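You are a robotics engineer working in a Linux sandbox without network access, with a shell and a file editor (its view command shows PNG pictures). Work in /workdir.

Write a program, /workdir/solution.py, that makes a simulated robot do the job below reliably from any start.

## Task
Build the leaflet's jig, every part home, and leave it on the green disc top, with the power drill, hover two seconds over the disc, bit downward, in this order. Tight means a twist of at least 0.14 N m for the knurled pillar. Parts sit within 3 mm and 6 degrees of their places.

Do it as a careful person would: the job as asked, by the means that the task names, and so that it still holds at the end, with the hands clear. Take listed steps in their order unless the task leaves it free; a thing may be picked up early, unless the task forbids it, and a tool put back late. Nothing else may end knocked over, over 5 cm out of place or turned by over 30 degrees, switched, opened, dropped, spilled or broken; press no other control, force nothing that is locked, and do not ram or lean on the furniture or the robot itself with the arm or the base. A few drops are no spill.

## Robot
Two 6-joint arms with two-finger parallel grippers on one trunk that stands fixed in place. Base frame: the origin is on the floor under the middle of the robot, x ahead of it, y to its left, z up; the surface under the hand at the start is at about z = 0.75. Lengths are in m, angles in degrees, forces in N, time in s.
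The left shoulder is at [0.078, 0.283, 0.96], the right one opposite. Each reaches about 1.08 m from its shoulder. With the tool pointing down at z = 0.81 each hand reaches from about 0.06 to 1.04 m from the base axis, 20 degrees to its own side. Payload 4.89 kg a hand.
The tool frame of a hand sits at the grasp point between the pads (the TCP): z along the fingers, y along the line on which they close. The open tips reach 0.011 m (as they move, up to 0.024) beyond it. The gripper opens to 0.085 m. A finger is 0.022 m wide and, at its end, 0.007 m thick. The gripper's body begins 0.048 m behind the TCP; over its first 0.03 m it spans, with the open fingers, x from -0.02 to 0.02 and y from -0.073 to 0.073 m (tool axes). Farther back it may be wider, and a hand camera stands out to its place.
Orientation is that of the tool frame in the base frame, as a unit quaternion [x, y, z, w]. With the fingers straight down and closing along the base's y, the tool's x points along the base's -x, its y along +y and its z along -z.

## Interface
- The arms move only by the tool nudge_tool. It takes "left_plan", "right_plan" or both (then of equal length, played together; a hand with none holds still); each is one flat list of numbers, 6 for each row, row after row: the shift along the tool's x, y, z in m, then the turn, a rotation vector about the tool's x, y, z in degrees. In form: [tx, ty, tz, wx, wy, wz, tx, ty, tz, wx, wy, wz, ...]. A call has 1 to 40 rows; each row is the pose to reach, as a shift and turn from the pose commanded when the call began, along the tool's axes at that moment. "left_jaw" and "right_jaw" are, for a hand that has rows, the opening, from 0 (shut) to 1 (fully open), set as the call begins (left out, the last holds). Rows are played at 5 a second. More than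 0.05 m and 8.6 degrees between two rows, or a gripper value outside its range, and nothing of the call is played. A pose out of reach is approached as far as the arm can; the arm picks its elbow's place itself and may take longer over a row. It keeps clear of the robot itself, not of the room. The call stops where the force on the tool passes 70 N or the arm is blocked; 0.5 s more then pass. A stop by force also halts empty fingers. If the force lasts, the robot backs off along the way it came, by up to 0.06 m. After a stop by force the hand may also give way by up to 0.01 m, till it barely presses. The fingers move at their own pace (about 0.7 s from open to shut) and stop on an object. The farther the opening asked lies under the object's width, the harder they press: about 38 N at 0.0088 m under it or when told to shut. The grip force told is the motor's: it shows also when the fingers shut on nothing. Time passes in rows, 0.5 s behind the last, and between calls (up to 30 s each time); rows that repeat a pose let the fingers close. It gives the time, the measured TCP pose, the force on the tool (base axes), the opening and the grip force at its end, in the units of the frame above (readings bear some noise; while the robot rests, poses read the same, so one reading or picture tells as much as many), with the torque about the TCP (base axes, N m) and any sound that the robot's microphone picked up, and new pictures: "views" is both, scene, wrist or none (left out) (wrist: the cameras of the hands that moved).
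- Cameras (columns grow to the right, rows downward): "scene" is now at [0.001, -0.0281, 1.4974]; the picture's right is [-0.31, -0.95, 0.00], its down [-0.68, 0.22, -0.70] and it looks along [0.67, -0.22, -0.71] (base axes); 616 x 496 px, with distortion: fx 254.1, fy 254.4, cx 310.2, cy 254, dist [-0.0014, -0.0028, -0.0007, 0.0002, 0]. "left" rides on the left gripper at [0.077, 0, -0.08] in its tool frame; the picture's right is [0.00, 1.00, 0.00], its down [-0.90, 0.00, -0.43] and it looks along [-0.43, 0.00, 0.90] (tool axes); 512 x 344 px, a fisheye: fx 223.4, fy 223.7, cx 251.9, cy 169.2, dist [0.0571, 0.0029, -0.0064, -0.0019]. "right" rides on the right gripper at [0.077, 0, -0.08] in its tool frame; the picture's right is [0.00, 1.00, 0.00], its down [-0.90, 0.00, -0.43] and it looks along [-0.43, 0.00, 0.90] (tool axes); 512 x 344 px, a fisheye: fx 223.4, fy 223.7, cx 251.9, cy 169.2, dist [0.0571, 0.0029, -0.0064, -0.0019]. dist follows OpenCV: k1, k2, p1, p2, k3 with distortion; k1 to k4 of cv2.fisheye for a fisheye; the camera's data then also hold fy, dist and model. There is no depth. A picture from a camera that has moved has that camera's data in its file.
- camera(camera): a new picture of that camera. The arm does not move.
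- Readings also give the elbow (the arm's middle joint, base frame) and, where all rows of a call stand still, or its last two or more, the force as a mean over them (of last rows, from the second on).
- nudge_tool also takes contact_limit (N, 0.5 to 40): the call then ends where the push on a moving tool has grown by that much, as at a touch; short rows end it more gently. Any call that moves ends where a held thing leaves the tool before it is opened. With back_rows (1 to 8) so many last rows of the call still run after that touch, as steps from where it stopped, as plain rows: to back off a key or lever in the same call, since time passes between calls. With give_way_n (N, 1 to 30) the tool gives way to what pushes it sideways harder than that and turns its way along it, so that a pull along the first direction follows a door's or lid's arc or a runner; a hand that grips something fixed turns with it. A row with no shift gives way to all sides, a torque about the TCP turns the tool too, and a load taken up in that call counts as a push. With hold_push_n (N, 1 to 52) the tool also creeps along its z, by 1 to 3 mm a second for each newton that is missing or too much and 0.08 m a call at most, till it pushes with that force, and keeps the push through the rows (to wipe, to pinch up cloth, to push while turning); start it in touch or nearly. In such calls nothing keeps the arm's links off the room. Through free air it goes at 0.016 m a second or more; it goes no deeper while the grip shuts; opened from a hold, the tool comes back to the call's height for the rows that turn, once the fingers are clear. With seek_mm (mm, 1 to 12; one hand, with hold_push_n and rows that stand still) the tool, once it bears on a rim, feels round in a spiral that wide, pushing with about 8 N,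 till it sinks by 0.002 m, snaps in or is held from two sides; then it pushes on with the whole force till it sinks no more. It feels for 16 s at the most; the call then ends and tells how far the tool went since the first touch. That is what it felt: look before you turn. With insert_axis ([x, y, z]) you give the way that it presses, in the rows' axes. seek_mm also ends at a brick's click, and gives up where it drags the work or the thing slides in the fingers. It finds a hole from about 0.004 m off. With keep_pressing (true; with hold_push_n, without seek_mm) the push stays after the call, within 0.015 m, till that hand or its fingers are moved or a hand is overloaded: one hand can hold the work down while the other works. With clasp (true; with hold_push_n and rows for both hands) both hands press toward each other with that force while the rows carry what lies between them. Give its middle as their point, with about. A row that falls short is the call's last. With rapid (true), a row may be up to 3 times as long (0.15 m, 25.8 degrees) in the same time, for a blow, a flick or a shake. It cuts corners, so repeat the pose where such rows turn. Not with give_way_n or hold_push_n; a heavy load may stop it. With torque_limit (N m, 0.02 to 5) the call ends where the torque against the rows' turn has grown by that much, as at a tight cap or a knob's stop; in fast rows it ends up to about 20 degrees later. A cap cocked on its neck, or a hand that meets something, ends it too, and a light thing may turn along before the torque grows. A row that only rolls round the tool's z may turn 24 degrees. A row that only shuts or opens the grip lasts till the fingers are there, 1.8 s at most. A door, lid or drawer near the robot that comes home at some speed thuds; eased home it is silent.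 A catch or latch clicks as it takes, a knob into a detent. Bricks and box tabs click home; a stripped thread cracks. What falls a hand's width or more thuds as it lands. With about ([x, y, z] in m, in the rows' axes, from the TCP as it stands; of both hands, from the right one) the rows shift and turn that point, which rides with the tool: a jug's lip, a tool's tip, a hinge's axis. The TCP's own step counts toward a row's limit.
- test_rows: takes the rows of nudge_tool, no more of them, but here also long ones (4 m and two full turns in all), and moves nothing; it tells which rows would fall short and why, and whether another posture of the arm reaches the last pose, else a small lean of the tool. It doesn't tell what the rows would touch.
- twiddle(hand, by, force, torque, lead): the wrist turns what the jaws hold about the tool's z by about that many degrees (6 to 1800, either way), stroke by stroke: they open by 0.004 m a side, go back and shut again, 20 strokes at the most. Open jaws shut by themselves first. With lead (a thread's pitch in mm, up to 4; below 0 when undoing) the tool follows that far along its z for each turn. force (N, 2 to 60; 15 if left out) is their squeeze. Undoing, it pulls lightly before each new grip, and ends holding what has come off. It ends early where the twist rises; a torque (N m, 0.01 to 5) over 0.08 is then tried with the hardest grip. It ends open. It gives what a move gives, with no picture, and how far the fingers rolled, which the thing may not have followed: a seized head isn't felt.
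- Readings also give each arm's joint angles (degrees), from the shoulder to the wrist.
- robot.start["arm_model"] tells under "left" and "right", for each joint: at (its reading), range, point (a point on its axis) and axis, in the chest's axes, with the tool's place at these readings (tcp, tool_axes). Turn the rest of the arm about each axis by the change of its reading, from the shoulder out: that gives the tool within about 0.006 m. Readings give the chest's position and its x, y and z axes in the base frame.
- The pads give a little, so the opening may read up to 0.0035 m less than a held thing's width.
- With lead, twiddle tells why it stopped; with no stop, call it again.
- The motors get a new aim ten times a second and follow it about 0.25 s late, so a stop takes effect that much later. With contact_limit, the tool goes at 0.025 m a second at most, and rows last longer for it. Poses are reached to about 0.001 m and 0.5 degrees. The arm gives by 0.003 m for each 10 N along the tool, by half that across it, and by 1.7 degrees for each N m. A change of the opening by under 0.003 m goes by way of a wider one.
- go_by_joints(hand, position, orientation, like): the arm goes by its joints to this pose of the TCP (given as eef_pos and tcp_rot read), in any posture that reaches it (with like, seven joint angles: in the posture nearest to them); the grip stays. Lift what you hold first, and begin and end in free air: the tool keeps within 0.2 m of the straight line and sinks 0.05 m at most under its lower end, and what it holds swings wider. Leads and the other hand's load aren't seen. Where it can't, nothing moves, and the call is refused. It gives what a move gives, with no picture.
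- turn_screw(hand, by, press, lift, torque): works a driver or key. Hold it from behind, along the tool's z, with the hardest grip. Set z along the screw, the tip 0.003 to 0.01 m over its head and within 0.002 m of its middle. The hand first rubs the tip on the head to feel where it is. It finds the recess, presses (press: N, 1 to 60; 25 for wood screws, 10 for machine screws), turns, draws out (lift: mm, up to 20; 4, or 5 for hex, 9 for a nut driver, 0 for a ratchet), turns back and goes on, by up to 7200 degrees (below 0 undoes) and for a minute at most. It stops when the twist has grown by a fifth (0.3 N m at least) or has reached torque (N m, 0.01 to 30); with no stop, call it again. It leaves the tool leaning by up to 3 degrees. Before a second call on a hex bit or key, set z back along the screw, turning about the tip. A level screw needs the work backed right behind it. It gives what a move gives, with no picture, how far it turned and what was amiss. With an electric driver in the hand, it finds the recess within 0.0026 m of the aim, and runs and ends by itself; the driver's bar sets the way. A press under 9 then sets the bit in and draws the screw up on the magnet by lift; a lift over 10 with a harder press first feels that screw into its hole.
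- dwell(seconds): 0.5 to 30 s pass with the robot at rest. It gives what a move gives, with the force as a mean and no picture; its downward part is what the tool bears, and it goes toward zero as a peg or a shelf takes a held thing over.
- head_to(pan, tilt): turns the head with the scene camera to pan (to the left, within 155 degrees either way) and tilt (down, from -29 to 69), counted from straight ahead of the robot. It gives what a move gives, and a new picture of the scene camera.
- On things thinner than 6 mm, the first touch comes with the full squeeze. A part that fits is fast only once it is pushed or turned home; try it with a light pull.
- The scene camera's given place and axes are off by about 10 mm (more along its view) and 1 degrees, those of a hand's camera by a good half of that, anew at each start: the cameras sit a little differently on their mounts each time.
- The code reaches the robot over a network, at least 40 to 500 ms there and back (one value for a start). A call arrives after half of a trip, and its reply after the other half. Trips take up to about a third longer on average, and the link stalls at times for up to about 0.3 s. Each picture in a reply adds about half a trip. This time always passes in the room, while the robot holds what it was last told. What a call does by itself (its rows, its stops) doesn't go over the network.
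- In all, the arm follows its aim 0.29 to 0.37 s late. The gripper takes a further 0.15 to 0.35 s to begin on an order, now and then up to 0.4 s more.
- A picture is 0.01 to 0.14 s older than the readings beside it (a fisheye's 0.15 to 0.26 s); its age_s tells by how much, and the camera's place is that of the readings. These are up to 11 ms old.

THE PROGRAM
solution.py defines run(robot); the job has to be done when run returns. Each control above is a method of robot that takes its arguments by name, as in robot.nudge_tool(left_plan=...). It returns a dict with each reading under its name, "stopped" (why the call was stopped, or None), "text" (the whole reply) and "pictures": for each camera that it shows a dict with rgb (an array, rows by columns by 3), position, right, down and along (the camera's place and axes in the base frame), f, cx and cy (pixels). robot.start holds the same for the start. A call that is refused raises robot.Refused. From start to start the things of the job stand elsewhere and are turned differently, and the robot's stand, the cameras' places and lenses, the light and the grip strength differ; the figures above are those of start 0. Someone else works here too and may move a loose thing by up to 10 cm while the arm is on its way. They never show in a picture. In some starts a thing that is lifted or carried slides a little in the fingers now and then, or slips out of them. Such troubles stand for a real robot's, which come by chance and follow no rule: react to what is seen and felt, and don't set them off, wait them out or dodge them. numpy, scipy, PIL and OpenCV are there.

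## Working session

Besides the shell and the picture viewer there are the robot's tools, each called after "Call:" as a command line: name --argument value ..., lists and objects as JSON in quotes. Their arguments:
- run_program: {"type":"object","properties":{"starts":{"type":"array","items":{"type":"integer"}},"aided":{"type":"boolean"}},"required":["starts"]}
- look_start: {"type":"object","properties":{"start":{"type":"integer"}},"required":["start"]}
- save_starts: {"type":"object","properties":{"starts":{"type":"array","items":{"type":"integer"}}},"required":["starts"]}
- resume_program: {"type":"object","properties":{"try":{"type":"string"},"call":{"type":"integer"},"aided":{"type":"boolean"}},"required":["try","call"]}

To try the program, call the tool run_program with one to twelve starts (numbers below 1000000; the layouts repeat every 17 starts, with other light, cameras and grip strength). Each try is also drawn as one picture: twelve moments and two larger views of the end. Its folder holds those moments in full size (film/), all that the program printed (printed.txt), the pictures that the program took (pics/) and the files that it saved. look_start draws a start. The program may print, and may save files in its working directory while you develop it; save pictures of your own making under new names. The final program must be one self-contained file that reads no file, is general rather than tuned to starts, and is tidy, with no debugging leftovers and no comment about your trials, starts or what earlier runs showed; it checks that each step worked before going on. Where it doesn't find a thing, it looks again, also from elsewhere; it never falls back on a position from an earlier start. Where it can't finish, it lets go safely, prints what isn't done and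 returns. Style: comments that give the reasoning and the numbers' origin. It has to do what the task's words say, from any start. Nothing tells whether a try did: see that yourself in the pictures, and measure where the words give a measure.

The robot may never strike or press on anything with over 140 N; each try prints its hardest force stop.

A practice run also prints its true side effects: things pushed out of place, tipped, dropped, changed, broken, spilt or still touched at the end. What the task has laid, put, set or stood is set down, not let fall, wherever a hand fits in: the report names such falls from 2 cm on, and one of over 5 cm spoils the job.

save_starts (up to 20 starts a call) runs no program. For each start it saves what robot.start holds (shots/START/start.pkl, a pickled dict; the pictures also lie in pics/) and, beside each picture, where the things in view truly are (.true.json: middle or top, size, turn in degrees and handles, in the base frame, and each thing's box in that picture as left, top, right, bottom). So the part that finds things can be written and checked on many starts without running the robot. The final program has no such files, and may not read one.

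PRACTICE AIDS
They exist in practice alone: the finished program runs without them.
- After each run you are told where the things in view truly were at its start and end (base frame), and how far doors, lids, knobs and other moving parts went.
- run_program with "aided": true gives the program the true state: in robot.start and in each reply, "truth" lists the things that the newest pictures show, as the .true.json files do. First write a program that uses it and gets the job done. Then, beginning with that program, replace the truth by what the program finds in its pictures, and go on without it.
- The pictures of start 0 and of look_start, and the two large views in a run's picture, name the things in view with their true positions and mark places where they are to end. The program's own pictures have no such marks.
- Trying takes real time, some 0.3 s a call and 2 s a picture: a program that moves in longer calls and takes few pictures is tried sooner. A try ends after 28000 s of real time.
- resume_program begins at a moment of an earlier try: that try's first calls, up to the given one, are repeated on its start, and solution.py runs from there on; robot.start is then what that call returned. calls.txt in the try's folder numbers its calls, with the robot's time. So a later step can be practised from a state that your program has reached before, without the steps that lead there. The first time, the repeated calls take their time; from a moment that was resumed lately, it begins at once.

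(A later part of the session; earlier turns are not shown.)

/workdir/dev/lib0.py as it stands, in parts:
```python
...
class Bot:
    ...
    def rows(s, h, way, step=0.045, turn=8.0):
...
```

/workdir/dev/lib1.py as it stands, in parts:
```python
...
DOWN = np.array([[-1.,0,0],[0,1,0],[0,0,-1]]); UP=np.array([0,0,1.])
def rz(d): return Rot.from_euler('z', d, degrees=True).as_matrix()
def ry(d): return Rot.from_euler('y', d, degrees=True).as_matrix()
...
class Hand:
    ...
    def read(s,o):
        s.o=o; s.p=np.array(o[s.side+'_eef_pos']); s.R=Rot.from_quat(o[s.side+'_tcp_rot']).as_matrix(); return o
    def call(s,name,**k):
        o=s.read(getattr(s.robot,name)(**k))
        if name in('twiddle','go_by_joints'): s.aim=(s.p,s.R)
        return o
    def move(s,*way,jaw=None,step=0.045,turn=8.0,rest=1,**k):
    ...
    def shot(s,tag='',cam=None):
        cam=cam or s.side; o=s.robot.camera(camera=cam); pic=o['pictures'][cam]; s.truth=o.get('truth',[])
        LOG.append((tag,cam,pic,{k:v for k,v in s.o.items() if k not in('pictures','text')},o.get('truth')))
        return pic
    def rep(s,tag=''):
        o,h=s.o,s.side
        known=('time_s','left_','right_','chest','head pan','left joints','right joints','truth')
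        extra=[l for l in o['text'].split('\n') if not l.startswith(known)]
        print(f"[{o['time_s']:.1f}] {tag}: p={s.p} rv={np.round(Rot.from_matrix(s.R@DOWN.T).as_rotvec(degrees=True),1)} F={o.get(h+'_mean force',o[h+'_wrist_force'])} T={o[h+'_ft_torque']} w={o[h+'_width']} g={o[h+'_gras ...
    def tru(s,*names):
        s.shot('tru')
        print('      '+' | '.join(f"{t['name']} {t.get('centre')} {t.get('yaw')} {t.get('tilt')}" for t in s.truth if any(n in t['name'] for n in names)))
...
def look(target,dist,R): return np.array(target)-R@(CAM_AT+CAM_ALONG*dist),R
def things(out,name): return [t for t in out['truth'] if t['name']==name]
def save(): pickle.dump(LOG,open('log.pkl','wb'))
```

Call:
run_program --starts '[1]' --aided true

```text
start 1: the program ran to its end; ended at 349 s after 137 calls; force stops 0; side effects: none; picture: runs/006_start1/film.png
truly, at the start (base frame, m): green disc top top [0.822, -0.344, 0.997], turned 1.0 degrees; jig base middle [0.815, 0.26, 0.777], turned -90.0 degrees; jig bridge middle [0.732, 0.26, 0.776], turned -90.0 degrees; knurled pillar middle [0.542, 0.134, 0.771], turned -170.0 degrees; drill bush middle [0.544, 0.301, 0.762], turned 20.0 degrees; knurled pillar middle [0.538, 0.374, 0.771], turned 143.0 degrees; drill bush middle [0.655, 0.165, 0.77], turned 0.0 degrees; power drill middle [0.978, 0.063, 0.888], turned 176.0 degrees; round green disc middle [0.823, -0.344, 0.888], turned 1.0 degrees
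truly, at the end (base frame, m): green disc top top [0.822, -0.344, 0.997], turned 1.0 degrees; jig base middle [0.819, 0.256, 0.777], turned -90.0 degrees; jig bridge middle [0.82, 0.255, 0.806], turned -90.0 degrees; knurled pillar middle [0.82, 0.318, 0.795], turned 138.0 degrees; drill bush middle [0.82, 0.278, 0.812], turned -69.0 degrees; knurled pillar middle [0.819, 0.194, 0.797], turned 130.0 degrees; drill bush middle [0.82, 0.233, 0.813], turned -89.0 degrees; power drill middle [0.978, 0.063, 0.888], turned 176.0 degrees; round green disc middle [0.823, -0.344, 0.888], turned 1.0 degrees; jig board middle [0.746, 0.258, 0.76], turned -91.0 degrees; drill chuck middle [0.853, 0.071, 0.948], turned to 0.0 degrees (shut 0.0, open 360.0); drill torque collar middle [0.891, 0.068, 0.948], turned to 240.0 degrees (shut 0.0, open 240.0); battery release button middle [0.9, 0.068, 0.787], turned to -0.0 degrees (shut 0.0, open 12.0); drill trigger middle [0.946, 0.065, 0.897], slid to -0.0 (shut 0.0, open 0.009); drill direction switch middle [0.967, 0.058, 0.915], slid to 0.005 (shut -0.005, open 0.005); drill battery middle [0.96, 0.064, 0.776], turned 176.0 degrees
truly, parts that move: drill chuck turns from 0 (shut) to 360 (open) degrees: 0 at the start, 0 to 0 on the way, 0 at the end; drill torque collar turns from 0 (shut) to 240 (open) degrees: 240 at the start, 240 to 240 on the way, 240 at the end; battery release button turns from 0 (shut) to 12 (open) degrees: -0 at the start, -0 to -0 on the way, -0 at the end; drill speed switch slides from 0 (shut) to 12 (open) mm: 0 at the start, 0 to 0 on the way, 0 at the end; drill trigger slides from 0 (shut) to 9 (open) mm: -0 at the start, -0 to -0 on the way, -0 at the end; drill direction switch slides from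 -5 (shut) to 5 (open) mm: 5 at the start, 5 to 5 on the way, 5 at the end
 pose now lies on the row's line, as far along as t"]
[324.4] seek: p=[0.8181 0.2337 0.8362] rv=[  0.5  -0.5 -89.8] F=[-0.85, 0.97, 7.04] T=[-0.01, 0.08, -0.02] w=0.024 g=21.8 ['the left tool went since the first touch: [0.001, -0.0039, -0.0002]', 'stopped in row 4 (left hand): it sank and bears again, or is held from two sides; the commanded pose is now the measured one']
      jig base [0.819, 0.256, 0.777] -90.0 0 | jig bridge [0.819, 0.255, 0.806] -90.0 1 | drill bush [0.819, 0.278, 0.812] -69.0 1 | drill bush [0.819, 0.233, 0.812] -90.0 1 | jig board [0.745, 0.258, 0.76] -91.0 0
[325.8] press: p=[0.8181 0.2337 0.8362] rv=[  0.5  -0.5 -89.8] F=[-0.37, -0.09, 2.19] T=[-0.04, 0.02, 0.0] w=0.024 g=22.2 []
[327.0] press: p=[0.8182 0.2337 0.8362] rv=[  0.3  -0.4 -89.8] F=[-3.01, 1.12, 4.94] T=[-0.04, 0.15, -0.01] w=0.024 g=21.4 []
[328.3] press: p=[0.8182 0.2337 0.8362] rv=[  0.5  -0.5 -89.8] F=[-1.42, 0.86, 8.66] T=[-0.04, 0.12, 0.0] w=0.024 g=21.8 []
[329.6] press: p=[0.8182 0.2337 0.8362] rv=[  0.5  -0.5 -89.8] F=[-2.27, 0.94, 11.87] T=[-0.05, 0.2, 0.0] w=0.024 g=21.6 []
[330.8] press: p=[0.8182 0.2337 0.8362] rv=[  0.5  -0.5 -89.8] F=[-2.83, 0.72, 13.68] T=[0.0, 0.22, 0.0] w=0.024 g=21.3 []
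[332.1] press: p=[0.8182 0.2337 0.8362] rv=[  0.5  -0.5 -89.8] F=[-3.48, 0.96, 15.8] T=[-0.04, 0.22, -0.01] w=0.024 g=21.8 []
[333.4] press: p=[0.8183 0.2337 0.8361] rv=[  0.5  -0.5 -89.8] F=[-3.96, 1.06, 19.55] T=[-0.05, 0.27, -0.01] w=0.024 g=21.9 []
[334.6] press: p=[0.8183 0.2337 0.8361] rv=[  0.5  -0.5 -89.8] F=[-5.13, 1.46, 22.49] T=[-0.05, 0.33, 0.05] w=0.024 g=22.1 []
[335.9] press: p=[0.8184 0.2337 0.8361] rv=[  0.4  -0.5 -89.8] F=[-5.34, 1.62, 24.92] T=[-0.07, 0.36, -0.02] w=0.024 g=21.5 []
[337.2] press: p=[0.8185 0.2337 0.836 ] rv=[  0.4  -0.5 -89.8] F=[-6.59, 1.67, 28.62] T=[-0.07, 0.4, -0.03] w=0.024 g=21.7 []
      jig base [0.819, 0.256, 0.777] -90.0 0 | jig bridge [0.819, 0.255, 0.806] -90.0 1 | drill bush [0.82, 0.278, 0.812] -69.0 1 | drill bush [0.819, 0.233, 0.812] -90.0 1 | jig board [0.746, 0.258, 0.76] -91.0 0
[338.6] back: p=[0.8199 0.2334 0.8382] rv=[  0.5  -0.3 -89.8] F=[-2.25, 0.97, -0.33] T=[0.04, 0.11, 0.02] w=0.024 g=22.0 ['heard: pop']
      jig base [0.819, 0.256, 0.777] -90.0 0 | jig bridge [0.82, 0.255, 0.806] -90.0 1 | knurled pillar [0.82, 0.318, 0.795] 138.0 0 | drill bush [0.82, 0.278, 0.812] -69.0 1 | knurled pillar [0.819, 0.194, 0.797] 130.0 0 | drill bush [0.82, 0.233, 0.813] -89.0 1 | jig board [0.746, 0.258, 0.76] -91.0 0
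```

```bash
cd /workdir; sed 's/knurled //g; s/drill //g; s/jig //g' runs/006_start1/printed.txt | cut -c1-330 | head -75
```

```text
[7.1] shut: p=[0.5418 0.1349 0.7879] rv=[0. 0. 0.] F=[0.1, -0.26, 0.1] T=[0.02, 0.02, 0.01] w=0.0246 g=21.5 []
[8.5] lifted: p=[0.5406 0.1342 0.8679] rv=[0. 0. 0.] F=[0.0, -0.6, -0.2] T=[0.0, -0.03, -0.03] w=0.0246 g=22.2 []
[13.5] touch: p=[0.8161 0.322  0.8215] rv=[0. 0. 0.] F=[0.8, -0.3, -0.3] T=[0.01, -0.04, -0.01] w=0.0246 g=21.5 ["stopped in row 4 (left hand): the force on the tool changed by as much as was asked; the commanded pose now lies on the row's line, as far along as th"]
[17.8] seek: p=[0.8158 0.3212 0.8159] rv=[ 0.  -0.1  0. ] F=[-2.12, 0.92, 3.99] T=[-0.01, -0.05, 0.01] w=0.0246 g=21.5 ['the left tool went since the first touch: [-0.0008, -0.0006, -0.0058]', 'stopped in row 4 (left hand): it sank and bears again, or is held from two sides; the commanded pose is now the measured one']
[86.5] twiddle: p=[0.8167 0.321  0.8133] rv=[  -0.    -0.  -150.6] F=[0.24, 0.29, 0.02] T=[0.0, -0.02, 0.03] w=0.0375 g=0.0 ['fingers rolled: 1050.0', 'strokes: 7']
      base [0.816, 0.259, 0.777] -91.0 0 | pillar [0.817, 0.321, 0.795] -140.0 0 | pillar [0.538, 0.374, 0.771] 143.0 0
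[93.1] shut: p=[0.8169 0.3209 0.8117] rv=[0.1 0.  0.1] F=[-0.15, -0.94, 0.22] T=[-0.04, -0.01, 0.02] w=0.0244 g=22.0 []
[95.0] push: p=[0.8169 0.3209 0.8117] rv=[ 0.2 -0.1  0.1] F=[-3.51, -0.5, 10.83] T=[-0.03, 0.1, 0.01] w=0.0244 g=21.5 []
[96.2] turn: p=[0.8169 0.3209 0.8117] rv=[ 0.2 -0.2 -2.6] F=[-3.39, -0.62, 11.95] T=[-0.03, 0.13, 0.01] w=0.0244 g=21.6 []
[97.5] turn: p=[0.8169 0.3209 0.8117] rv=[ 0.2 -0.3 -5.8] F=[-3.04, -0.91, 11.93] T=[-0.01, 0.15, 0.01] w=0.0244 g=21.8 []
[98.8] turn: p=[0.8169 0.3209 0.8117] rv=[ 0.1 -0.3 -8.7] F=[-3.43, -2.57, 12.2] T=[-0.04, 0.09, -0.01] w=0.0244 g=21.6 []
[100.1] turn: p=[0.8169 0.3209 0.8116] rv=[  0.1  -0.3 -11.9] F=[-2.46, -0.58, 11.99] T=[0.0, 0.1, 0.05] w=0.0244 g=21.6 []
[101.4] turn: p=[0.8169 0.3209 0.8116] rv=[  0.1  -0.5 -14.6] F=[-2.59, -0.29, 11.75] T=[0.03, 0.1, 0.01] w=0.0244 g=21.8 []
[102.7] turn: p=[0.8169 0.3209 0.8116] rv=[  0.1  -0.3 -17.7] F=[-2.31, -0.37, 11.75] T=[-0.02, 0.11, 0.01] w=0.0244 g=22.2 []
[103.9] turn: p=[0.8169 0.3209 0.8116] rv=[  0.1  -0.5 -20.7] F=[-2.13, -0.62, 10.26] T=[-0.05, 0.05, 0.03] w=0.0244 g=21.6 []
[105.2] turn: p=[0.8169 0.3209 0.8116] rv=[  0.1  -0.5 -23.9] F=[0.02, -0.85, 11.52] T=[-0.02, 0.06, 0.02] w=0.0244 g=21.9 []
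[106.5] turn: p=[0.817  0.3208 0.8115] rv=[  0.1  -0.1 -26.8] F=[-3.23, -0.68, 11.38] T=[-0.01, 0.01, 0.05] w=0.0244 g=21.6 []
[107.8] turn: p=[0.817  0.3208 0.8115] rv=[  0.1  -0.2 -29.5] F=[-3.18, -0.66, 12.27] T=[0.0, 0.11, 0.01] w=0.0244 g=21.8 []
[109.0] turn: p=[0.817  0.3208 0.8115] rv=[  0.1  -0.2 -32.8] F=[-2.98, -0.32, 11.53] T=[-0.04, 0.15, -0.03] w=0.0244 g=22.0 []
[110.3] turn: p=[0.817  0.3209 0.8115] rv=[  0.   -0.3 -35.6] F=[-2.4, -2.14, 10.24] T=[-0.02, 0.08, 0.04] w=0.0244 g=22.4 []
      base [0.816, 0.259, 0.777] -91.0 0 | pillar [0.817, 0.321, 0.795] -175.0 0 | pillar [0.538, 0.374, 0.771] 143.0 0
[111.7] undo: p=[0.817  0.3209 0.8115] rv=[  0.1  -0.3 -34.1] F=[-2.9, -0.56, 12.09] T=[-0.02, 0.11, -0.03] w=0.0244 g=21.8 []
[112.9] undo: p=[0.817  0.3209 0.8115] rv=[  0.2  -0.5 -32. ] F=[-2.4, -0.38, 12.16] T=[-0.02, 0.14, -0.06] w=0.0244 g=21.6 []
[114.2] undo: p=[0.8171 0.3208 0.8115] rv=[  0.1  -0.1 -29.9] F=[-3.45, -0.65, 11.7] T=[0.0, 0.08, -0.02] w=0.0244 g=21.8 []
[115.5] undo: p=[0.8171 0.3208 0.8115] rv=[  0.2  -0.1 -28. ] F=[-2.91, -0.52, 9.8] T=[0.0, 0.12, -0.04] w=0.0244 g=21.9 []
[116.7] undo: p=[0.817  0.3209 0.8115] rv=[  0.2  -0.3 -25.8] F=[0.62, -0.88, 9.51] T=[-0.05, 0.1, -0.04] w=0.0244 g=22.1 []
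[118.0] undo: p=[0.8169 0.3209 0.8115] rv=[  0.2  -0.6 -23.8] F=[1.18, -1.15, 9.35] T=[-0.05, 0.05, -0.04] w=0.0244 g=21.7 []
[119.3] undo: p=[0.817  0.3209 0.8115] rv=[  0.2  -0.3 -21.7] F=[0.05, -1.18, 11.02] T=[-0.08, -0.04, 0.0] w=0.0244 g=22.2 []
[120.6] undo: p=[0.817  0.3209 0.8115] rv=[  0.2  -0.3 -19.9] F=[0.29, -1.11, 11.28] T=[-0.06, -0.04, 0.01] w=0.0244 g=21.7 []
      base [0.816, 0.259, 0.777] -91.0 0 | pillar [0.817, 0.321, 0.795] -160.0 0 | pillar [0.538, 0.374, 0.771] 143.0 0
[127.8] limit: p=[0.8167 0.321  0.811 ] rv=[  0.2  -0.2 -79.9] F=[0.0, -1.5, 11.5] T=[-0.06, 0.08, 0.03] w=0.0244 g=22.0 []
      base [0.816, 0.259, 0.777] -91.0 0 | pillar [0.817, 0.321, 0.795] 139.0 0 | pillar [0.538, 0.374, 0.771] 143.0 0
      base [0.816, 0.259, 0.777] -91.0 0 | bridge [0.732, 0.26, 0.776] -90.0 0 | pillar [0.817, 0.321, 0.795] 139.0 0 | bush [0.544, 0.301, 0.762] 20.0 0 | pillar [0.538, 0.374, 0.771] 143.0 0 | bush [0.655, 0.165, 0.77] 0.0 0 | board [0.74, 0.26, 0.76] -90.0 0
[140.4] shut: p=[0.5371 0.375  0.7832] rv=[0.1 0.2 0. ] F=[-0.19, 0.0, 0.32] T=[-0.03, -0.01, 0.02] w=0.0248 g=22.0 []
[141.9] lifted: p=[0.5379 0.3742 0.8645] rv=[0.  0.2 0. ] F=[0.2, 0.2, -0.7] T=[0.01, 0.0, -0.02] w=0.0248 g=21.7 []
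[147.1] touch: p=[0.8153 0.1967 0.8166] rv=[0.1 0.2 0. ] F=[-0.1, 0.0, 0.4] T=[0.01, -0.02, 0.0] w=0.0248 g=22.0 ["stopped in row 6 (left hand): the force on the tool changed by as much as was asked; the commanded pose now lies on the row's line, as far along as th"]
[150.2] seek: p=[0.8153 0.1971 0.8109] rv=[0.1 0.1 0. ] F=[-1.54, 0.22, 3.54] T=[0.0, 0.01, 0.0] w=0.0248 g=22.0 ['the left tool went since the first touch: [0.0, 0.0003, -0.0055]', 'stopped in row 4 (left hand): it sank and bears again, or is held from two sides; the commanded pose is now the measured one']
[201.4] twiddle: p=[0.8168 0.1976 0.8079] rv=[  0.5  -0.3 -95.6] F=[0.19, -0.07, 0.03] T=[0.01, -0.01, -0.02] w=0.0374 g=0.1 ['fingers rolled: 647.0', 'strokes: 6', 'stopped: the twist at the wrist rose to the torque asked for']
      base [0.817, 0.26, 0.777] -90.0 0 | pillar [0.817, 0.322, 0.795] 140.0 0 | pillar [0.817, 0.198, 0.797] 168.0 0
[206.6] shut: p=[0.8163 0.1975 0.8111] rv=[0.2 0.  0.1] F=[-0.07, 0.65, 0.07] T=[0.05, 0.01, -0.02] w=0.0243 g=22.2 []
[208.5] push: p=[0.8163 0.1975 0.8111] rv=[ 0.2 -0.1  0. ] F=[-3.02, 1.49, 10.63] T=[0.06, 0.08, -0.01] w=0.0243 g=21.8 []
[209.7] turn: p=[0.8163 0.1975 0.8111] rv=[ 0.2 -0.1 -2.7] F=[-6.3, 2.25, 12.28] T=[-0.02, 0.13, 0.03] w=0.0243 g=21.7 []
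[211.0] turn: p=[0.8164 0.1975 0.8111] rv=[ 0.1 -0.1 -6.1] F=[-3.61, 1.65, 11.58] T=[0.02, 0.07, 0.03] w=0.0243 g=21.6 []
[212.3] turn: p=[0.8164 0.1976 0.8111] rv=[ 0.1 -0.2 -9.1] F=[-3.69, -0.59, 11.47] T=[0.0, 0.12, -0.01] w=0.0243 g=21.7 []
[213.6] turn: p=[0.8164 0.1976 0.8111] rv=[  0.   -0.2 -11.9] F=[-3.7, -0.65, 11.34] T=[0.03, 0.12, 0.02] w=0.0243 g=22.0 []
[214.8] turn: p=[0.8164 0.1977 0.811 ] rv=[  0.   -0.2 -15.1] F=[-3.63, -0.93, 11.63] T=[0.04, 0.13, 0.01] w=0.0243 g=21.6 []
[216.1] turn: p=[0.8165 0.1977 0.811 ] rv=[  0.1  -0.1 -17.8] F=[-2.83, 1.38, 11.51] T=[0.04, 0.11, 0.02] w=0.0243 g=21.8 []
[217.4] turn: p=[0.8165 0.1977 0.811 ] rv=[  0.1  -0.2 -20.9] F=[-2.97, 1.59, 11.5] T=[0.01, 0.14, 0.06] w=0.0243 g=21.9 []
[218.6] turn: p=[0.8165 0.1977 0.811 ] rv=[  0.1  -0.2 -23.9] F=[-3.86, 1.61, 13.15] T=[0.04, 0.13, 0.0] w=0.0243 g=21.6 []
[219.9] turn: p=[0.8166 0.1977 0.811 ] rv=[  0.1   0.  -27.1] F=[-3.54, 1.35, 12.11] T=[0.0, 0.07, 0.0] w=0.0243 g=21.4 []
[221.2] turn: p=[0.8166 0.1978 0.8109] rv=[  0.1  -0.1 -29.9] F=[-3.5, 1.75, 11.61] T=[0.0, 0.08, 0.0] w=0.0243 g=21.8 []
[222.5] turn: p=[0.8166 0.1978 0.8109] rv=[  0.1  -0.1 -33. ] F=[-3.32, 1.22, 11.38] T=[0.03, 0.11, 0.01] w=0.0243 g=21.6 []
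[223.8] turn: p=[0.8167 0.1978 0.8109] rv=[  0.1  -0.1 -35.9] F=[-2.93, 1.32, 11.46] T=[0.0, 0.09, 0.05] w=0.0243 g=22.0 []
      base [0.817, 0.259, 0.777] -90.0 0 | pillar [0.817, 0.321, 0.795] 140.0 0 | pillar [0.817, 0.197, 0.797] 132.0 0
      base [0.817, 0.259, 0.777] -90.0 0 | bridge [0.733, 0.26, 0.776] -90.0 0 | pillar [0.817, 0.321, 0.795] 140.0 0 | bush [0.544, 0.301, 0.762] 20.0 0 | pillar [0.817, 0.197, 0.797] 133.0 0 | bush [0.656, 0.165, 0.77] 0.0 0 | board [0.741, 0.26, 0.76] -90.0 0
[236.2] shut: p=[0.7326 0.2592 0.7926] rv=[ -0.1  -0.1 -90. ] F=[-0.13, 0.08, 0.56] T=[0.26, -0.1, 0.04] w=0.0399 g=21.5 []
[237.7] lifted: p=[0.7347 0.2608 0.8718] rv=[ -0.1  -0.1 -90. ] F=[-0.2, 0.3, -1.8] T=[0.0, 0.01, 0.0] w=0.0399 g=21.6 []
[242.9] touch: p=[0.8173 0.2592 0.8227] rv=[ -0.4  -0.5 -90.2] F=[-0.1, 0.3, -0.5] T=[-0.07, 0.0, -0.03] w=0.0399 g=21.4 ["stopped in row 13 (left hand): the force on the tool changed by as much as was asked; the commanded pose now lies on the row's line, as far along as t"]
      base [0.817, 0.259, 0.777] -90.0 0 | bridge [0.817, 0.26, 0.806] -90.0 1 | board [0.741, 0.26, 0.76] -90.0 0
[244.9] push: p=[0.8173 0.2591 0.8227] rv=[ -0.4  -0.5 -90.2] F=[-1.96, 0.56, 6.8] T=[-0.01, 0.09, -0.03] w=0.0399 g=21.8 []
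      base [0.817, 0.259, 0.777] -90.0 0 | bridge [0.817, 0.26, 0.806] -90.0 1 | board [0.741, 0.26, 0.76] -90.0 0
      base [0.817, 0.259, 0.777] -90.0 0 | bridge [0.817, 0.26, 0.806] -90.0 1 | pillar [0.817, 0.321, 0.795] 140.0 0 | bush [0.544, 0.301, 0.762] 20.0 0 | pillar [0.817, 0.197, 0.797] 132.0 0 | bush [0.656, 0.165, 0.77] 0.0 0 | board [0.741, 0.26, 0.76] -90.0 0
[257.6] shut: p=[0.5451 0.2999 0.7889] rv=[0.  0.2 0.2] F=[0.03, 0.04, -0.04] T=[0.02, 0.0, 0.01] w=0.0224 g=21.7 []
[259.1] lifted: p=[0.5449 0.3028 0.8684] rv=[0.  0.2 0.2] F=[-0.6, 0.8, -1.7] T=[0.06, 0.01, 0.0] w=0.0224 g=21.5 []
[265.2] touch: p=[0.8164 0.2808 0.839 ] rv=[  0.1  -0.1 -89.8] F=[2.1, 0.9, -2.4] T=[0.03, -0.07, 0.03] w=0.0224 g=21.7 ['heard: snap', "stopped in row 9 (left hand): the force on the tool changed by as much as was asked; the commanded pose now lies on the row's line, as far along as th"]
[282.5] seek: p=[0.8165 0.2821 0.8366] rv=[ -0.3  -0.1 -90.6] F=[-0.94, 0.62, 7.31] T=[-0.09, 0.13, 0.12] w=0.0219 g=22.0 ['the left tool went since the first touch: [0.0003, 0.0011, -0.0021]']
      base [0.817, 0.259, 0.777] -89.0 0 | bridge [0.817, 0.26, 0.806] -89.0 1 | bush [0.817, 0.282, 0.812] -68.0 1 | bush [0.657, 0.166, 0.77] 0.0 0 | board [0.742, 0.26, 0.76] -90.0 0
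[283.9] press: p=[0.8166 0.2822 0.8366] rv=[ -0.3  -0.3 -90.6] F=[-7.03, -5.33, 12.29] T=[-0.09, 0.17, 0.13] w=0.0219 g=21.9 []
[285.1] press: p=[0.8166 0.2822 0.8366] rv=[ -0.3  -0.4 -90.6] F=[-4.93, -6.28, 14.07] T=[-0.1, 0.15, 0.1] w=0.0219 g=21.9 []
[286.4] press: p=[0.8167 0.2822 0.8366] rv=[ -0.3  -0.3 -90.6] F=[-8.2, -2.75, 18.19] T=[-0.07, 0.17, 0.13] w=0.0219 g=21.8 []
[287.7] press: p=[0.8167 0.2822 0.8366] rv=[ -0.1  -0.4 -90.6] F=[-5.97, -3.14, 19.21] T=[-0.1, 0.16, 0.05] w=0.0219 g=21.5 []
[288.9] press: p=[0.8168 0.2823 0.8363] rv=[ -0.1  -0.4 -90.6] F=[-6.08, -3.3, 20.97] T=[-0.08, 0.19, 0.01] w=0.0219 g=22.0 []
[290.2] press: p=[0.817  0.2824 0.8356] rv=[ -0.3  -0.4 -90.6] F=[-7.02, -3.08, 21.42] T=[-0.1, 0.23, 0.02] w=0.0219 g=22.1 []
[291.5] press: p=[0.8171 0.2824 0.8356] rv=[ -0.4  -0.3 -90.8] F=[-10.39, -2.97, 26.09] T=[-0.16, 0.34, -0.01] w=0.0219 g=21.2 []
[292.8] press: p=[0.8172 0.2825 0.8356] rv=[ -0.4  -0.3 -90.8] F=[-11.44, -2.23, 29.71] T=[-0.14, 0.34, 0.0] w=0.0219 g=21.9 []
```

```bash
cd /workdir; head -12 runs/006_start1/calls.txt | tr '\n' ';'; cat > dev/ex5.py <<'EOF'
def run(robot):
    try: run_(robot)
    finally: save()
def run_(robot):
    L=Hand(robot,'left'); L.rep('start'); c=L.p.copy()
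    def roll(by,per,pre=0,jaw=None,rest=0,**k):
        n=int(np.ceil(abs(by)/per)); rows=[0.]*6*pre
        for i in range(1,n+1): rows+=[0,0,0,0,0,by*i/n]
        rows+=rows[-6:]*rest
        if jaw is not None: k['left_jaw']=jaw
        o=L.call('nudge_tool',left_plan=rows,**k)
        L.aim=(L.p,L.R) if o['stopped'] else (L.aim[0],L.aim[1]@rz(by))
        return o
    for i in range(12):
        o=roll(165,24,pre=3 if i else 0,jaw=0,torque_limit=0.12); L.rep('turn')
        if o['stopped']: break
        o=roll(-165,24,pre=3,jaw=0.42); L.rep('back')
        if i==3: L.tru('base','pillar')
    L.tru('base','pillar')
    L.move(jaw=0.42,rest=3); L.move((np.r_[L.p[:2],0.8105],DOWN)); L.move(jaw=0,rest=4); L.rep('shut')
    L.move(rest=6,hold_push_n=12); L.rep('push')
    for a in range(14):
        L.move((L.aim[0],L.aim[1]@rz(2)),rest=1); L.rep('turn')
        if abs(L.o['left_ft_torque'][2])>0.28: break
    L.tru('base','pillar')
    for a in range(12):
        L.move((L.aim[0],L.aim[1]@rz(-1.5)),rest=1); L.rep('undo')
    L.tru('base','pillar')
    L.move(rest=6,hold_push_n=25); L.rep('push')
    for a in range(14):
        L.move((L.aim[0],L.aim[1]@rz(4)),rest=1); L.rep('turn')
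    L.tru('base','pillar')
EOF
cat dev/lib1.py dev/ex5.py > solution.py
```

```text
1 3.3 s nudge_tool;2 5.2 s nudge_tool;3 7.1 s nudge_tool;4 8.5 s nudge_tool;5 12.2 s nudge_tool;6 13.5 s nudge_tool;7 17.8 s nudge_tool;8 86.5 s twiddle;9 86.5 s camera;10 91.2 s nudge_tool;11 93.1 s nudge_tool;12 95.0 s nudge_tool;
```

Call:
resume_program --try "006_start1" --call 7 --aided true

```text
start 1: the program ran to its end; ended at 129 s after 67 calls; force stops 0; side effects: jig base is still touched; jig pillar0 is still touched; picture: runs/007_start1/film.png
truly, at the start (base frame, m): green disc top top [0.822, -0.344, 0.997], turned 1.0 degrees; jig base middle [0.815, 0.26, 0.777], turned -90.0 degrees; jig bridge middle [0.732, 0.26, 0.776], turned -90.0 degrees; knurled pillar middle [0.542, 0.134, 0.771], turned -170.0 degrees; drill bush middle [0.544, 0.301, 0.762], turned 20.0 degrees; knurled pillar middle [0.538, 0.374, 0.771], turned 143.0 degrees; drill bush middle [0.655, 0.165, 0.77], turned 0.0 degrees; power drill middle [0.978, 0.063, 0.888], turned 176.0 degrees; round green disc middle [0.823, -0.344, 0.888], turned 1.0 degrees
truly, at the end (base frame, m): green disc top top [0.822, -0.344, 0.997], turned 1.0 degrees; jig base middle [0.811, 0.262, 0.777], turned -95.0 degrees; jig bridge middle [0.733, 0.26, 0.776], turned -90.0 degrees; knurled pillar middle [0.816, 0.323, 0.794], turned -172.0 degrees; drill bush middle [0.544, 0.301, 0.762], turned 20.0 degrees; knurled pillar middle [0.538, 0.374, 0.771], turned 143.0 degrees; drill bush middle [0.655, 0.166, 0.77], turned 0.0 degrees; power drill middle [0.978, 0.063, 0.888], turned 176.0 degrees; round green disc middle [0.823, -0.344, 0.888], turned 1.0 degrees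; jig board middle [0.741, 0.26, 0.76], turned -90.0 degrees; battery release button middle [0.9, 0.068, 0.787], turned to -0.0 degrees (shut 0.0, open 12.0); drill chuck middle [0.853, 0.071, 0.948], turned to 0.0 degrees (shut 0.0, open 360.0); drill battery middle [0.96, 0.064, 0.776], turned 176.0 degrees; drill torque collar middle [0.891, 0.068, 0.948], turned to 240.0 degrees (shut 0.0, open 240.0); drill speed switch middle [0.962, 0.064, 0.982], slid to 0.0 (shut 0.0, open 0.012); leaflet middle [1.262, 0.257, 0.883], turned -90.0 degrees
truly, parts that move: drill chuck turns from 0 (shut) to 360 (open) degrees: 0 at the start, 0 to 0 on the way, 0 at the end; drill torque collar turns from 0 (shut) to 240 (open) degrees: 240 at the start, 240 to 240 on the way, 240 at the end; battery release button turns from 0 (shut) to 12 (open) degrees: -0 at the start, -0 to -0 on the way, -0 at the end; drill speed switch slides from 0 (shut) to 12 (open) mm: 0 at the start, 0 to 0 on the way, 0 at the end; drill trigger slides from 0 (shut) to 9 (open) mm: -0 at the start, -0 to -0 on the way, -0 at the end
109.6] undo: p=[0.815  0.3232 0.809 ] rv=[  0.   -0.2 -12.7] F=[-2.4, -0.1, 7.6] T=[-0.07, 0.04, -0.18] w=0.0248 g=22.4 []
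[110.6] undo: p=[0.8152 0.3232 0.809 ] rv=[  0.    0.1 -10.8] F=[-1.9, 1.7, 7.4] T=[-0.02, -0.02, -0.19] w=0.0248 g=22.0 []
[111.7] undo: p=[0.8152 0.3232 0.809 ] rv=[ 0.1  0.1 -9.6] F=[-1.9, -0.6, 7.6] T=[-0.04, 0.06, -0.15] w=0.0248 g=22.3 []
      jig base [0.81, 0.261, 0.777] -94.0 0 | knurled pillar [0.815, 0.323, 0.794] -160.0 0 | knurled pillar [0.538, 0.374, 0.771] 143.0 0
[113.7] push: p=[0.8156 0.3229 0.8078] rv=[ 0.   0.  -9.4] F=[-6.39, 0.26, 21.48] T=[-0.09, 0.21, -0.06] w=0.0248 g=21.5 []
[114.7] turn: p=[0.8158 0.3229 0.8078] rv=[  0.   -0.2 -12.3] F=[-6.5, -0.3, 25.3] T=[-0.03, 0.25, 0.44] w=0.0242 g=21.6 []
[116.0] turn: p=[0.8157 0.3228 0.8078] rv=[ -0.1  -0.3 -16.4] F=[-3.3, -0.6, 25.4] T=[-0.07, 0.26, 0.46] w=0.0242 g=21.7 []
[117.0] turn: p=[0.8157 0.3228 0.8078] rv=[ -0.1  -0.2 -20.1] F=[-4.1, -4.0, 25.4] T=[-0.01, 0.22, 0.46] w=0.0242 g=21.6 []
[118.1] turn: p=[0.8158 0.3228 0.8078] rv=[ -0.1  -0.2 -24.2] F=[-4.2, -3.1, 24.5] T=[-0.07, 0.22, 0.51] w=0.0247 g=21.7 []
[119.2] turn: p=[0.8161 0.3227 0.8078] rv=[ -0.1  -0.2 -28.1] F=[-6.8, -2.8, 25.1] T=[0.0, 0.29, 0.46] w=0.0247 g=22.1 []
[120.3] turn: p=[0.8165 0.3225 0.8077] rv=[ -0.1  -0.2 -32.5] F=[-6.9, -2.8, 24.9] T=[0.01, 0.26, 0.44] w=0.0247 g=21.8 []
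[121.3] turn: p=[0.8165 0.3223 0.8077] rv=[ -0.1  -0.2 -36.4] F=[-3.6, -1.2, 24.8] T=[-0.04, 0.29, 0.41] w=0.0247 g=21.5 []
[122.4] turn: p=[0.8165 0.3222 0.8077] rv=[ -0.1  -0.4 -40.2] F=[-0.1, -1.6, 23.4] T=[-0.08, 0.23, 0.41] w=0.0247 g=22.0 []
[123.5] turn: p=[0.8164 0.3223 0.8077] rv=[ -0.1  -0.1 -44.5] F=[-4.1, -3.5, 24.0] T=[-0.03, 0.3, 0.36] w=0.0243 g=21.7 []
[124.6] turn: p=[0.8164 0.3222 0.8077] rv=[ -0.1  -0.2 -48.2] F=[-3.8, -3.6, 24.5] T=[-0.04, 0.29, 0.46] w=0.0248 g=21.6 []
[125.6] turn: p=[0.8166 0.3221 0.8077] rv=[  0.   -0.1 -52.1] F=[-4.6, -4.1, 25.6] T=[0.0, 0.26, 0.49] w=0.0248 g=21.6 []
[126.7] turn: p=[0.8167 0.3217 0.8078] rv=[  0.   -0.1 -56.5] F=[-3.6, -2.8, 23.9] T=[-0.05, 0.29, 0.44] w=0.0248 g=22.1 []
[127.8] turn: p=[0.8167 0.3214 0.8078] rv=[ -0.1  -0.4 -60.3] F=[-1.7, -4.8, 23.7] T=[-0.05, 0.27, 0.43] w=0.0248 g=21.7 []
[128.8] turn: p=[0.8165 0.3215 0.8078] rv=[ -0.2  -0.4 -64.5] F=[-1.6, -6.0, 22.6] T=[-0.04, 0.22, 0.4] w=0.0248 g=22.0 []
      jig base [0.811, 0.262, 0.777] -95.0 0 | knurled pillar [0.816, 0.323, 0.794] -172.0 0 | knurled pillar [0.538, 0.374, 0.771] 143.0 0
```

```bash
cd /workdir; sed 's/knurled //g; s/drill //g; s/jig //g; s/rv=\[[^]]* \([-0-9.]\+\) *\]/yaw=\1/' runs/007*/printed.txt | cut -c1-190 | head -75
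```

```text
[16.9] start: p=[0.8151 0.3226 0.8159] yaw=0. F=[-2.11, 0.5, 3.94] T=[0.06, 0.01, -0.02] w=0.0242 g=22.2 ['the left tool went since the first touch: [-0.0016, 0.001, -0.0057]', 'stopped in r
[19.0] turn: p=[0.8146 0.3226 0.8154] yaw=-164.8 F=[0.1, -0.4, 0.2] T=[0.1, 0.09, 0.06] w=0.0242 g=21.9 []
[22.1] back: p=[0.8144 0.3221 0.8158] yaw=0.2 F=[0.1, -1.0, 0.0] T=[0.0, -0.01, 0.0] w=0.0357 g=0.0 []
[25.4] turn: p=[0.8151 0.3227 0.815 ] yaw=-165.1 F=[-0.7, -1.1, -0.7] T=[-0.01, 0.01, 0.04] w=0.025 g=22.0 []
[28.5] back: p=[0.815  0.3225 0.8151] yaw=0.2 F=[-0.1, 0.6, 0.7] T=[0.02, -0.03, 0.01] w=0.0361 g=0.1 []
[31.8] turn: p=[0.8147 0.3227 0.815 ] yaw=-165.1 F=[-1.2, 0.3, -2.9] T=[0.05, -0.02, 0.04] w=0.0248 g=22.0 []
[34.8] back: p=[0.8155 0.3222 0.8149] yaw=0.1 F=[0.3, 0.5, -0.2] T=[0.01, 0.03, 0.02] w=0.0362 g=0.1 []
[38.8] turn: p=[0.8153 0.3225 0.8152] yaw=-165.1 F=[-0.2, 0.1, -0.9] T=[0.12, 0.05, -0.02] w=0.0243 g=21.7 []
[42.7] back: p=[0.8146 0.3227 0.8158] yaw=0. F=[-0.2, -0.2, 0.7] T=[-0.01, -0.02, 0.03] w=0.0354 g=0.1 []
      base [0.815, 0.261, 0.777] -90.0 0 | pillar [0.815, 0.323, 0.797] -110.0 0 | pillar [0.538, 0.374, 0.771] 143.0 0
[46.1] turn: p=[0.8153 0.3225 0.8154] yaw=-164.9 F=[0.4, -0.4, 0.2] T=[-0.01, -0.01, 0.03] w=0.0247 g=22.0 []
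[49.2] back: p=[0.8153 0.3222 0.8159] yaw=0. F=[0.6, -0.8, -0.3] T=[0.01, -0.03, 0.0] w=0.0361 g=0.0 []
[52.3] turn: p=[0.816  0.322  0.8151] yaw=-165.1 F=[0.5, 0.9, -0.5] T=[-0.02, 0.0, 0.01] w=0.0249 g=21.6 []
[55.4] back: p=[0.8154 0.3219 0.8146] yaw=0. F=[-0.3, -0.1, -0.7] T=[0.0, -0.04, 0.0] w=0.0361 g=0.2 []
[59.5] turn: p=[0.8157 0.3234 0.8155] yaw=-164.9 F=[0.0, 0.3, -1.2] T=[0.17, 0.03, 0.0] w=0.0244 g=22.1 []
[63.5] back: p=[0.8147 0.3224 0.8151] yaw=-0.1 F=[0.0, 0.3, 0.0] T=[0.01, 0.04, 0.0] w=0.0356 g=0.0 []
[67.4] turn: p=[0.8153 0.323  0.8147] yaw=-165.1 F=[0.0, -1.3, 0.4] T=[0.02, 0.03, -0.03] w=0.0248 g=22.1 []
[71.5] back: p=[0.8149 0.3227 0.8159] yaw=0. F=[0.4, 0.4, 0.2] T=[0.02, -0.02, -0.02] w=0.036 g=0.0 []
[74.3] turn: p=[0.8148 0.3226 0.8154] yaw=-111.6 F=[-1.4, -0.6, 0.1] T=[-0.05, 0.0, -0.15] w=0.025 g=21.7 ['stopped in row 10 (left hand): the torque grew by the amount asked; the commanded 
      base [0.81, 0.261, 0.777] -94.0 0 | pillar [0.815, 0.323, 0.794] -159.0 0 | pillar [0.538, 0.374, 0.771] 143.0 0
[81.7] shut: p=[0.8148 0.3229 0.8114] yaw=0.8 F=[0.05, -0.48, -0.06] T=[-0.08, -0.02, -0.01] w=0.0247 g=22.1 []
[83.6] push: p=[0.8148 0.3229 0.8113] yaw=0.8 F=[-3.17, -0.13, 11.14] T=[0.01, 0.09, -0.02] w=0.0247 g=21.5 []
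[84.7] turn: p=[0.8148 0.3229 0.8112] yaw=-1. F=[-2.6, -0.2, 11.1] T=[-0.04, 0.06, 0.17] w=0.0247 g=21.7 []
[85.8] turn: p=[0.815  0.3229 0.811 ] yaw=-2.7 F=[-2.0, 0.7, 11.5] T=[-0.04, 0.01, 0.14] w=0.0247 g=21.6 []
[86.8] turn: p=[0.8153 0.3229 0.8105] yaw=-5. F=[-1.5, 0.2, 11.7] T=[-0.03, 0.03, 0.12] w=0.0247 g=21.9 []
[87.9] turn: p=[0.8155 0.3229 0.8103] yaw=-6.8 F=[-1.3, 0.2, 9.6] T=[-0.04, 0.08, 0.16] w=0.0247 g=21.7 []
[89.0] turn: p=[0.8155 0.3229 0.8101] yaw=-8.8 F=[1.8, -1.7, 7.0] T=[0.03, -0.02, 0.11] w=0.0247 g=21.9 []
[90.1] turn: p=[0.8154 0.3228 0.81  ] yaw=-10.8 F=[0.7, -1.1, 7.1] T=[0.01, -0.01, 0.14] w=0.0247 g=21.7 []
[91.2] turn: p=[0.8151 0.3228 0.8098] yaw=-12.9 F=[1.1, -1.3, 7.4] T=[0.03, -0.01, 0.18] w=0.0246 g=22.0 []
[92.2] turn: p=[0.8151 0.3228 0.8097] yaw=-14.9 F=[1.1, -1.5, 9.5] T=[-0.01, 0.0, 0.23] w=0.0246 g=21.5 []
[93.3] turn: p=[0.8152 0.3228 0.8096] yaw=-16.7 F=[0.8, -1.5, 10.2] T=[0.0, -0.02, 0.2] w=0.0246 g=22.0 []
[94.3] turn: p=[0.8151 0.3228 0.8095] yaw=-19. F=[0.4, -1.1, 7.5] T=[-0.03, -0.02, 0.2] w=0.0246 g=21.7 []
[95.4] turn: p=[0.815  0.3228 0.8095] yaw=-20.6 F=[0.2, -1.7, 8.4] T=[-0.02, 0.02, 0.23] w=0.0246 g=22.0 []
[96.5] turn: p=[0.8152 0.3228 0.8094] yaw=-22.8 F=[-2.3, -0.5, 7.5] T=[-0.06, 0.02, 0.2] w=0.0248 g=21.7 []
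[97.6] turn: p=[0.8153 0.3228 0.8094] yaw=-24.6 F=[-1.8, -0.3, 5.7] T=[-0.05, 0.07, 0.27] w=0.0248 g=21.7 []
[98.7] turn: p=[0.8154 0.3227 0.8094] yaw=-26.8 F=[-1.8, -0.2, 7.3] T=[-0.04, 0.09, 0.22] w=0.0248 g=21.2 []
      base [0.81, 0.261, 0.777] -94.0 0 | pillar [0.815, 0.323, 0.794] -170.0 0 | pillar [0.538, 0.374, 0.771] 143.0 0
[99.9] undo: p=[0.8153 0.3229 0.8093] yaw=-26.1 F=[1.6, -2.7, 7.1] T=[-0.1, 0.01, -0.16] w=0.0248 g=22.5 []
[100.9] undo: p=[0.8151 0.3232 0.8093] yaw=-24.5 F=[0.5, -0.4, 6.9] T=[-0.03, -0.03, -0.16] w=0.0244 g=21.7 []
[102.0] undo: p=[0.815  0.3233 0.8092] yaw=-23.4 F=[0.3, -1.0, 7.5] T=[-0.02, -0.03, -0.19] w=0.0244 g=22.0 []
[103.1] undo: p=[0.815  0.3232 0.8091] yaw=-21.8 F=[-1.0, -0.1, 7.6] T=[0.03, 0.04, -0.21] w=0.0248 g=22.4 []
[104.2] undo: p=[0.8152 0.3231 0.8091] yaw=-20.2 F=[-1.4, -0.2, 8.2] T=[0.0, 0.02, -0.23] w=0.0248 g=21.4 []
[105.3] undo: p=[0.8151 0.3232 0.8091] yaw=-18.5 F=[1.5, -1.4, 6.8] T=[-0.04, -0.01, -0.25] w=0.0248 g=22.3 []
[106.3] undo: p=[0.815  0.3231 0.8091] yaw=-17.1 F=[2.2, 1.4, 7.6] T=[-0.03, -0.03, -0.22] w=0.0248 g=21.9 []
[107.4] undo: p=[0.8151 0.3231 0.8091] yaw=-15.9 F=[2.8, 1.8, 7.4] T=[-0.09, -0.04, -0.25] w=0.0248 g=22.3 []
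[108.5] undo: p=[0.8151 0.3232 0.809 ] yaw=-14.1 F=[1.5, 2.0, 7.7] T=[-0.03, -0.08, -0.2] w=0.0248 g=22.1 []
[109.6] undo: p=[0.815  0.3232 0.809 ] yaw=-12.7 F=[-2.4, -0.1, 7.6] T=[-0.07, 0.04, -0.18] w=0.0248 g=22.4 []
[110.6] undo: p=[0.8152 0.3232 0.809 ] yaw=-10.8 F=[-1.9, 1.7, 7.4] T=[-0.02, -0.02, -0.19] w=0.0248 g=22.0 []
[111.7] undo: p=[0.8152 0.3232 0.809 ] yaw=-9.6 F=[-1.9, -0.6, 7.6] T=[-0.04, 0.06, -0.15] w=0.0248 g=22.3 []
      base [0.81, 0.261, 0.777] -94.0 0 | pillar [0.815, 0.323, 0.794] -160.0 0 | pillar [0.538, 0.374, 0.771] 143.0 0
[113.7] push: p=[0.8156 0.3229 0.8078] yaw=-9.4 F=[-6.39, 0.26, 21.48] T=[-0.09, 0.21, -0.06] w=0.0248 g=21.5 []
[114.7] turn: p=[0.8158 0.3229 0.8078] yaw=-12.3 F=[-6.5, -0.3, 25.3] T=[-0.03, 0.25, 0.44] w=0.0242 g=21.6 []
[116.0] turn: p=[0.8157 0.3228 0.8078] yaw=-16.4 F=[-3.3, -0.6, 25.4] T=[-0.07, 0.26, 0.46] w=0.0242 g=21.7 []
[117.0] turn: p=[0.8157 0.3228 0.8078] yaw=-20.1 F=[-4.1, -4.0, 25.4] T=[-0.01, 0.22, 0.46] w=0.0242 g=21.6 []
[118.1] turn: p=[0.8158 0.3228 0.8078] yaw=-24.2 F=[-4.2, -3.1, 24.5] T=[-0.07, 0.22, 0.51] w=0.0247 g=21.7 []
[119.2] turn: p=[0.8161 0.3227 0.8078] yaw=-28.1 F=[-6.8, -2.8, 25.1] T=[0.0, 0.29, 0.46] w=0.0247 g=22.1 []
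[120.3] turn: p=[0.8165 0.3225 0.8077] yaw=-32.5 F=[-6.9, -2.8, 24.9] T=[0.01, 0.26, 0.44] w=0.0247 g=21.8 []
[121.3] turn: p=[0.8165 0.3223 0.8077] yaw=-36.4 F=[-3.6, -1.2, 24.8] T=[-0.04, 0.29, 0.41] w=0.0247 g=21.5 []
[122.4] turn: p=[0.8165 0.3222 0.8077] yaw=-40.2 F=[-0.1, -1.6, 23.4] T=[-0.08, 0.23, 0.41] w=0.0247 g=22.0 []
[123.5] turn: p=[0.8164 0.3223 0.8077] yaw=-44.5 F=[-4.1, -3.5, 24.0] T=[-0.03, 0.3, 0.36] w=0.0243 g=21.7 []
[124.6] turn: p=[0.8164 0.3222 0.8077] yaw=-48.2 F=[-3.8, -3.6, 24.5] T=[-0.04, 0.29, 0.46] w=0.0248 g=21.6 []
[125.6] turn: p=[0.8166 0.3221 0.8077] yaw=-52.1 F=[-4.6, -4.1, 25.6] T=[0.0, 0.26, 0.49] w=0.0248 g=21.6 []
[126.7] turn: p=[0.8167 0.3217 0.8078] yaw=-56.5 F=[-3.6, -2.8, 23.9] T=[-0.05, 0.29, 0.44] w=0.0248 g=22.1 []
[127.8] turn: p=[0.8167 0.3214 0.8078] yaw=-60.3 F=[-1.7, -4.8, 23.7] T=[-0.05, 0.27, 0.43] w=0.0248 g=21.7 []
[128.8] turn: p=[0.8165 0.3215 0.8078] yaw=-64.5 F=[-1.6, -6.0, 22.6] T=[-0.04, 0.22, 0.4] w=0.0248 g=22.0 []
      base [0.811, 0.262, 0.777] -95.0 0 | pillar [0.816, 0.323, 0.794] -172.0 0 | pillar [0.538, 0.374, 0.771] 143.0 0
```

```bash
cd /workdir; cat > dev/ex6.py <<'EOF'
def run(robot):
    try: run_(robot)
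    finally: save()
def run_(robot):
    L=Hand(robot,'left'); Rh=Hand(robot,'right'); st=robot.start
    b=np.array(things(st,'jig base')[0]['centre']); bx,by=b[:2]
    dr=things(st,'power drill')[0]; d=np.array(dr['centre'])
    Rh.move((np.array([0.5,-0.3,1.28]),DOWN)); Rh.shot('disc')
    Rh.move((np.array([0.58,-0.5,1.25]),rz(10)@ry(-10)@DOWN)); Rh.shot('disc')
    for dy in (-0.22,-0.08,0.08):
        L.move((np.array([bx-0.14,by+dy,1.05]),DOWN)); L.shot('survey')
    m=b+[-0.04,0,0]
    L.move(look(m,0.39,rz(-70)@DOWN)); L.shot('plates')
    L.move(look(m,0.39,rz(50)@ry(10)@DOWN)); L.shot('plates')
    L.move(look(d+[0,0,0.03],0.33,rz(-10)@ry(-20)@DOWN)); L.shot('drill')
    L.move(look(d+[0,0,0.03],0.33,rz(-50)@ry(-25)@DOWN)); L.shot('drill')
    L.move(look(m,0.39,rz(-30)@ry(-5)@DOWN),look(m,0.22,rz(-30)@ry(-15)@DOWN) if abs(d[1]-by)>0.19 else look(m+[-0.03,0.06,0],0.22,rz(-30)@ry(-15)@DOWN)); L.shot('low')
    L.move((np.array([bx-0.25,by+0.05,0.9]),DOWN))
    for t in things(st,'knurled pillar')+things(st,'drill bush'):
        c=np.array(t['centre'])
        L.move((np.array([c[0]-0.02,c[1],0.86]),DOWN),jaw=0.6); L.shot(t['name'])
    L.move((np.array([0.45,0.3,1.0]),DOWN))
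    if abs(d[0]-0.806)<0.002:
        L.move((np.array([0.5,0.15,1.27]),rz(-90)@ry(-65)@DOWN),jaw=1)
        for a in (0,90):
            Rh.move((np.array([0.5,-0.17,1.09]),rz(a)@DOWN)); L.read(Rh.o); L.shot('grip')
        Rh.move(jaw=0.3,rest=4); L.shot('grip')
    L.shot('scene','scene')
    print(L.o['text'])
EOF
cat dev/lib1.py dev/ex6.py > solution.py
```

```text
(no output)
```

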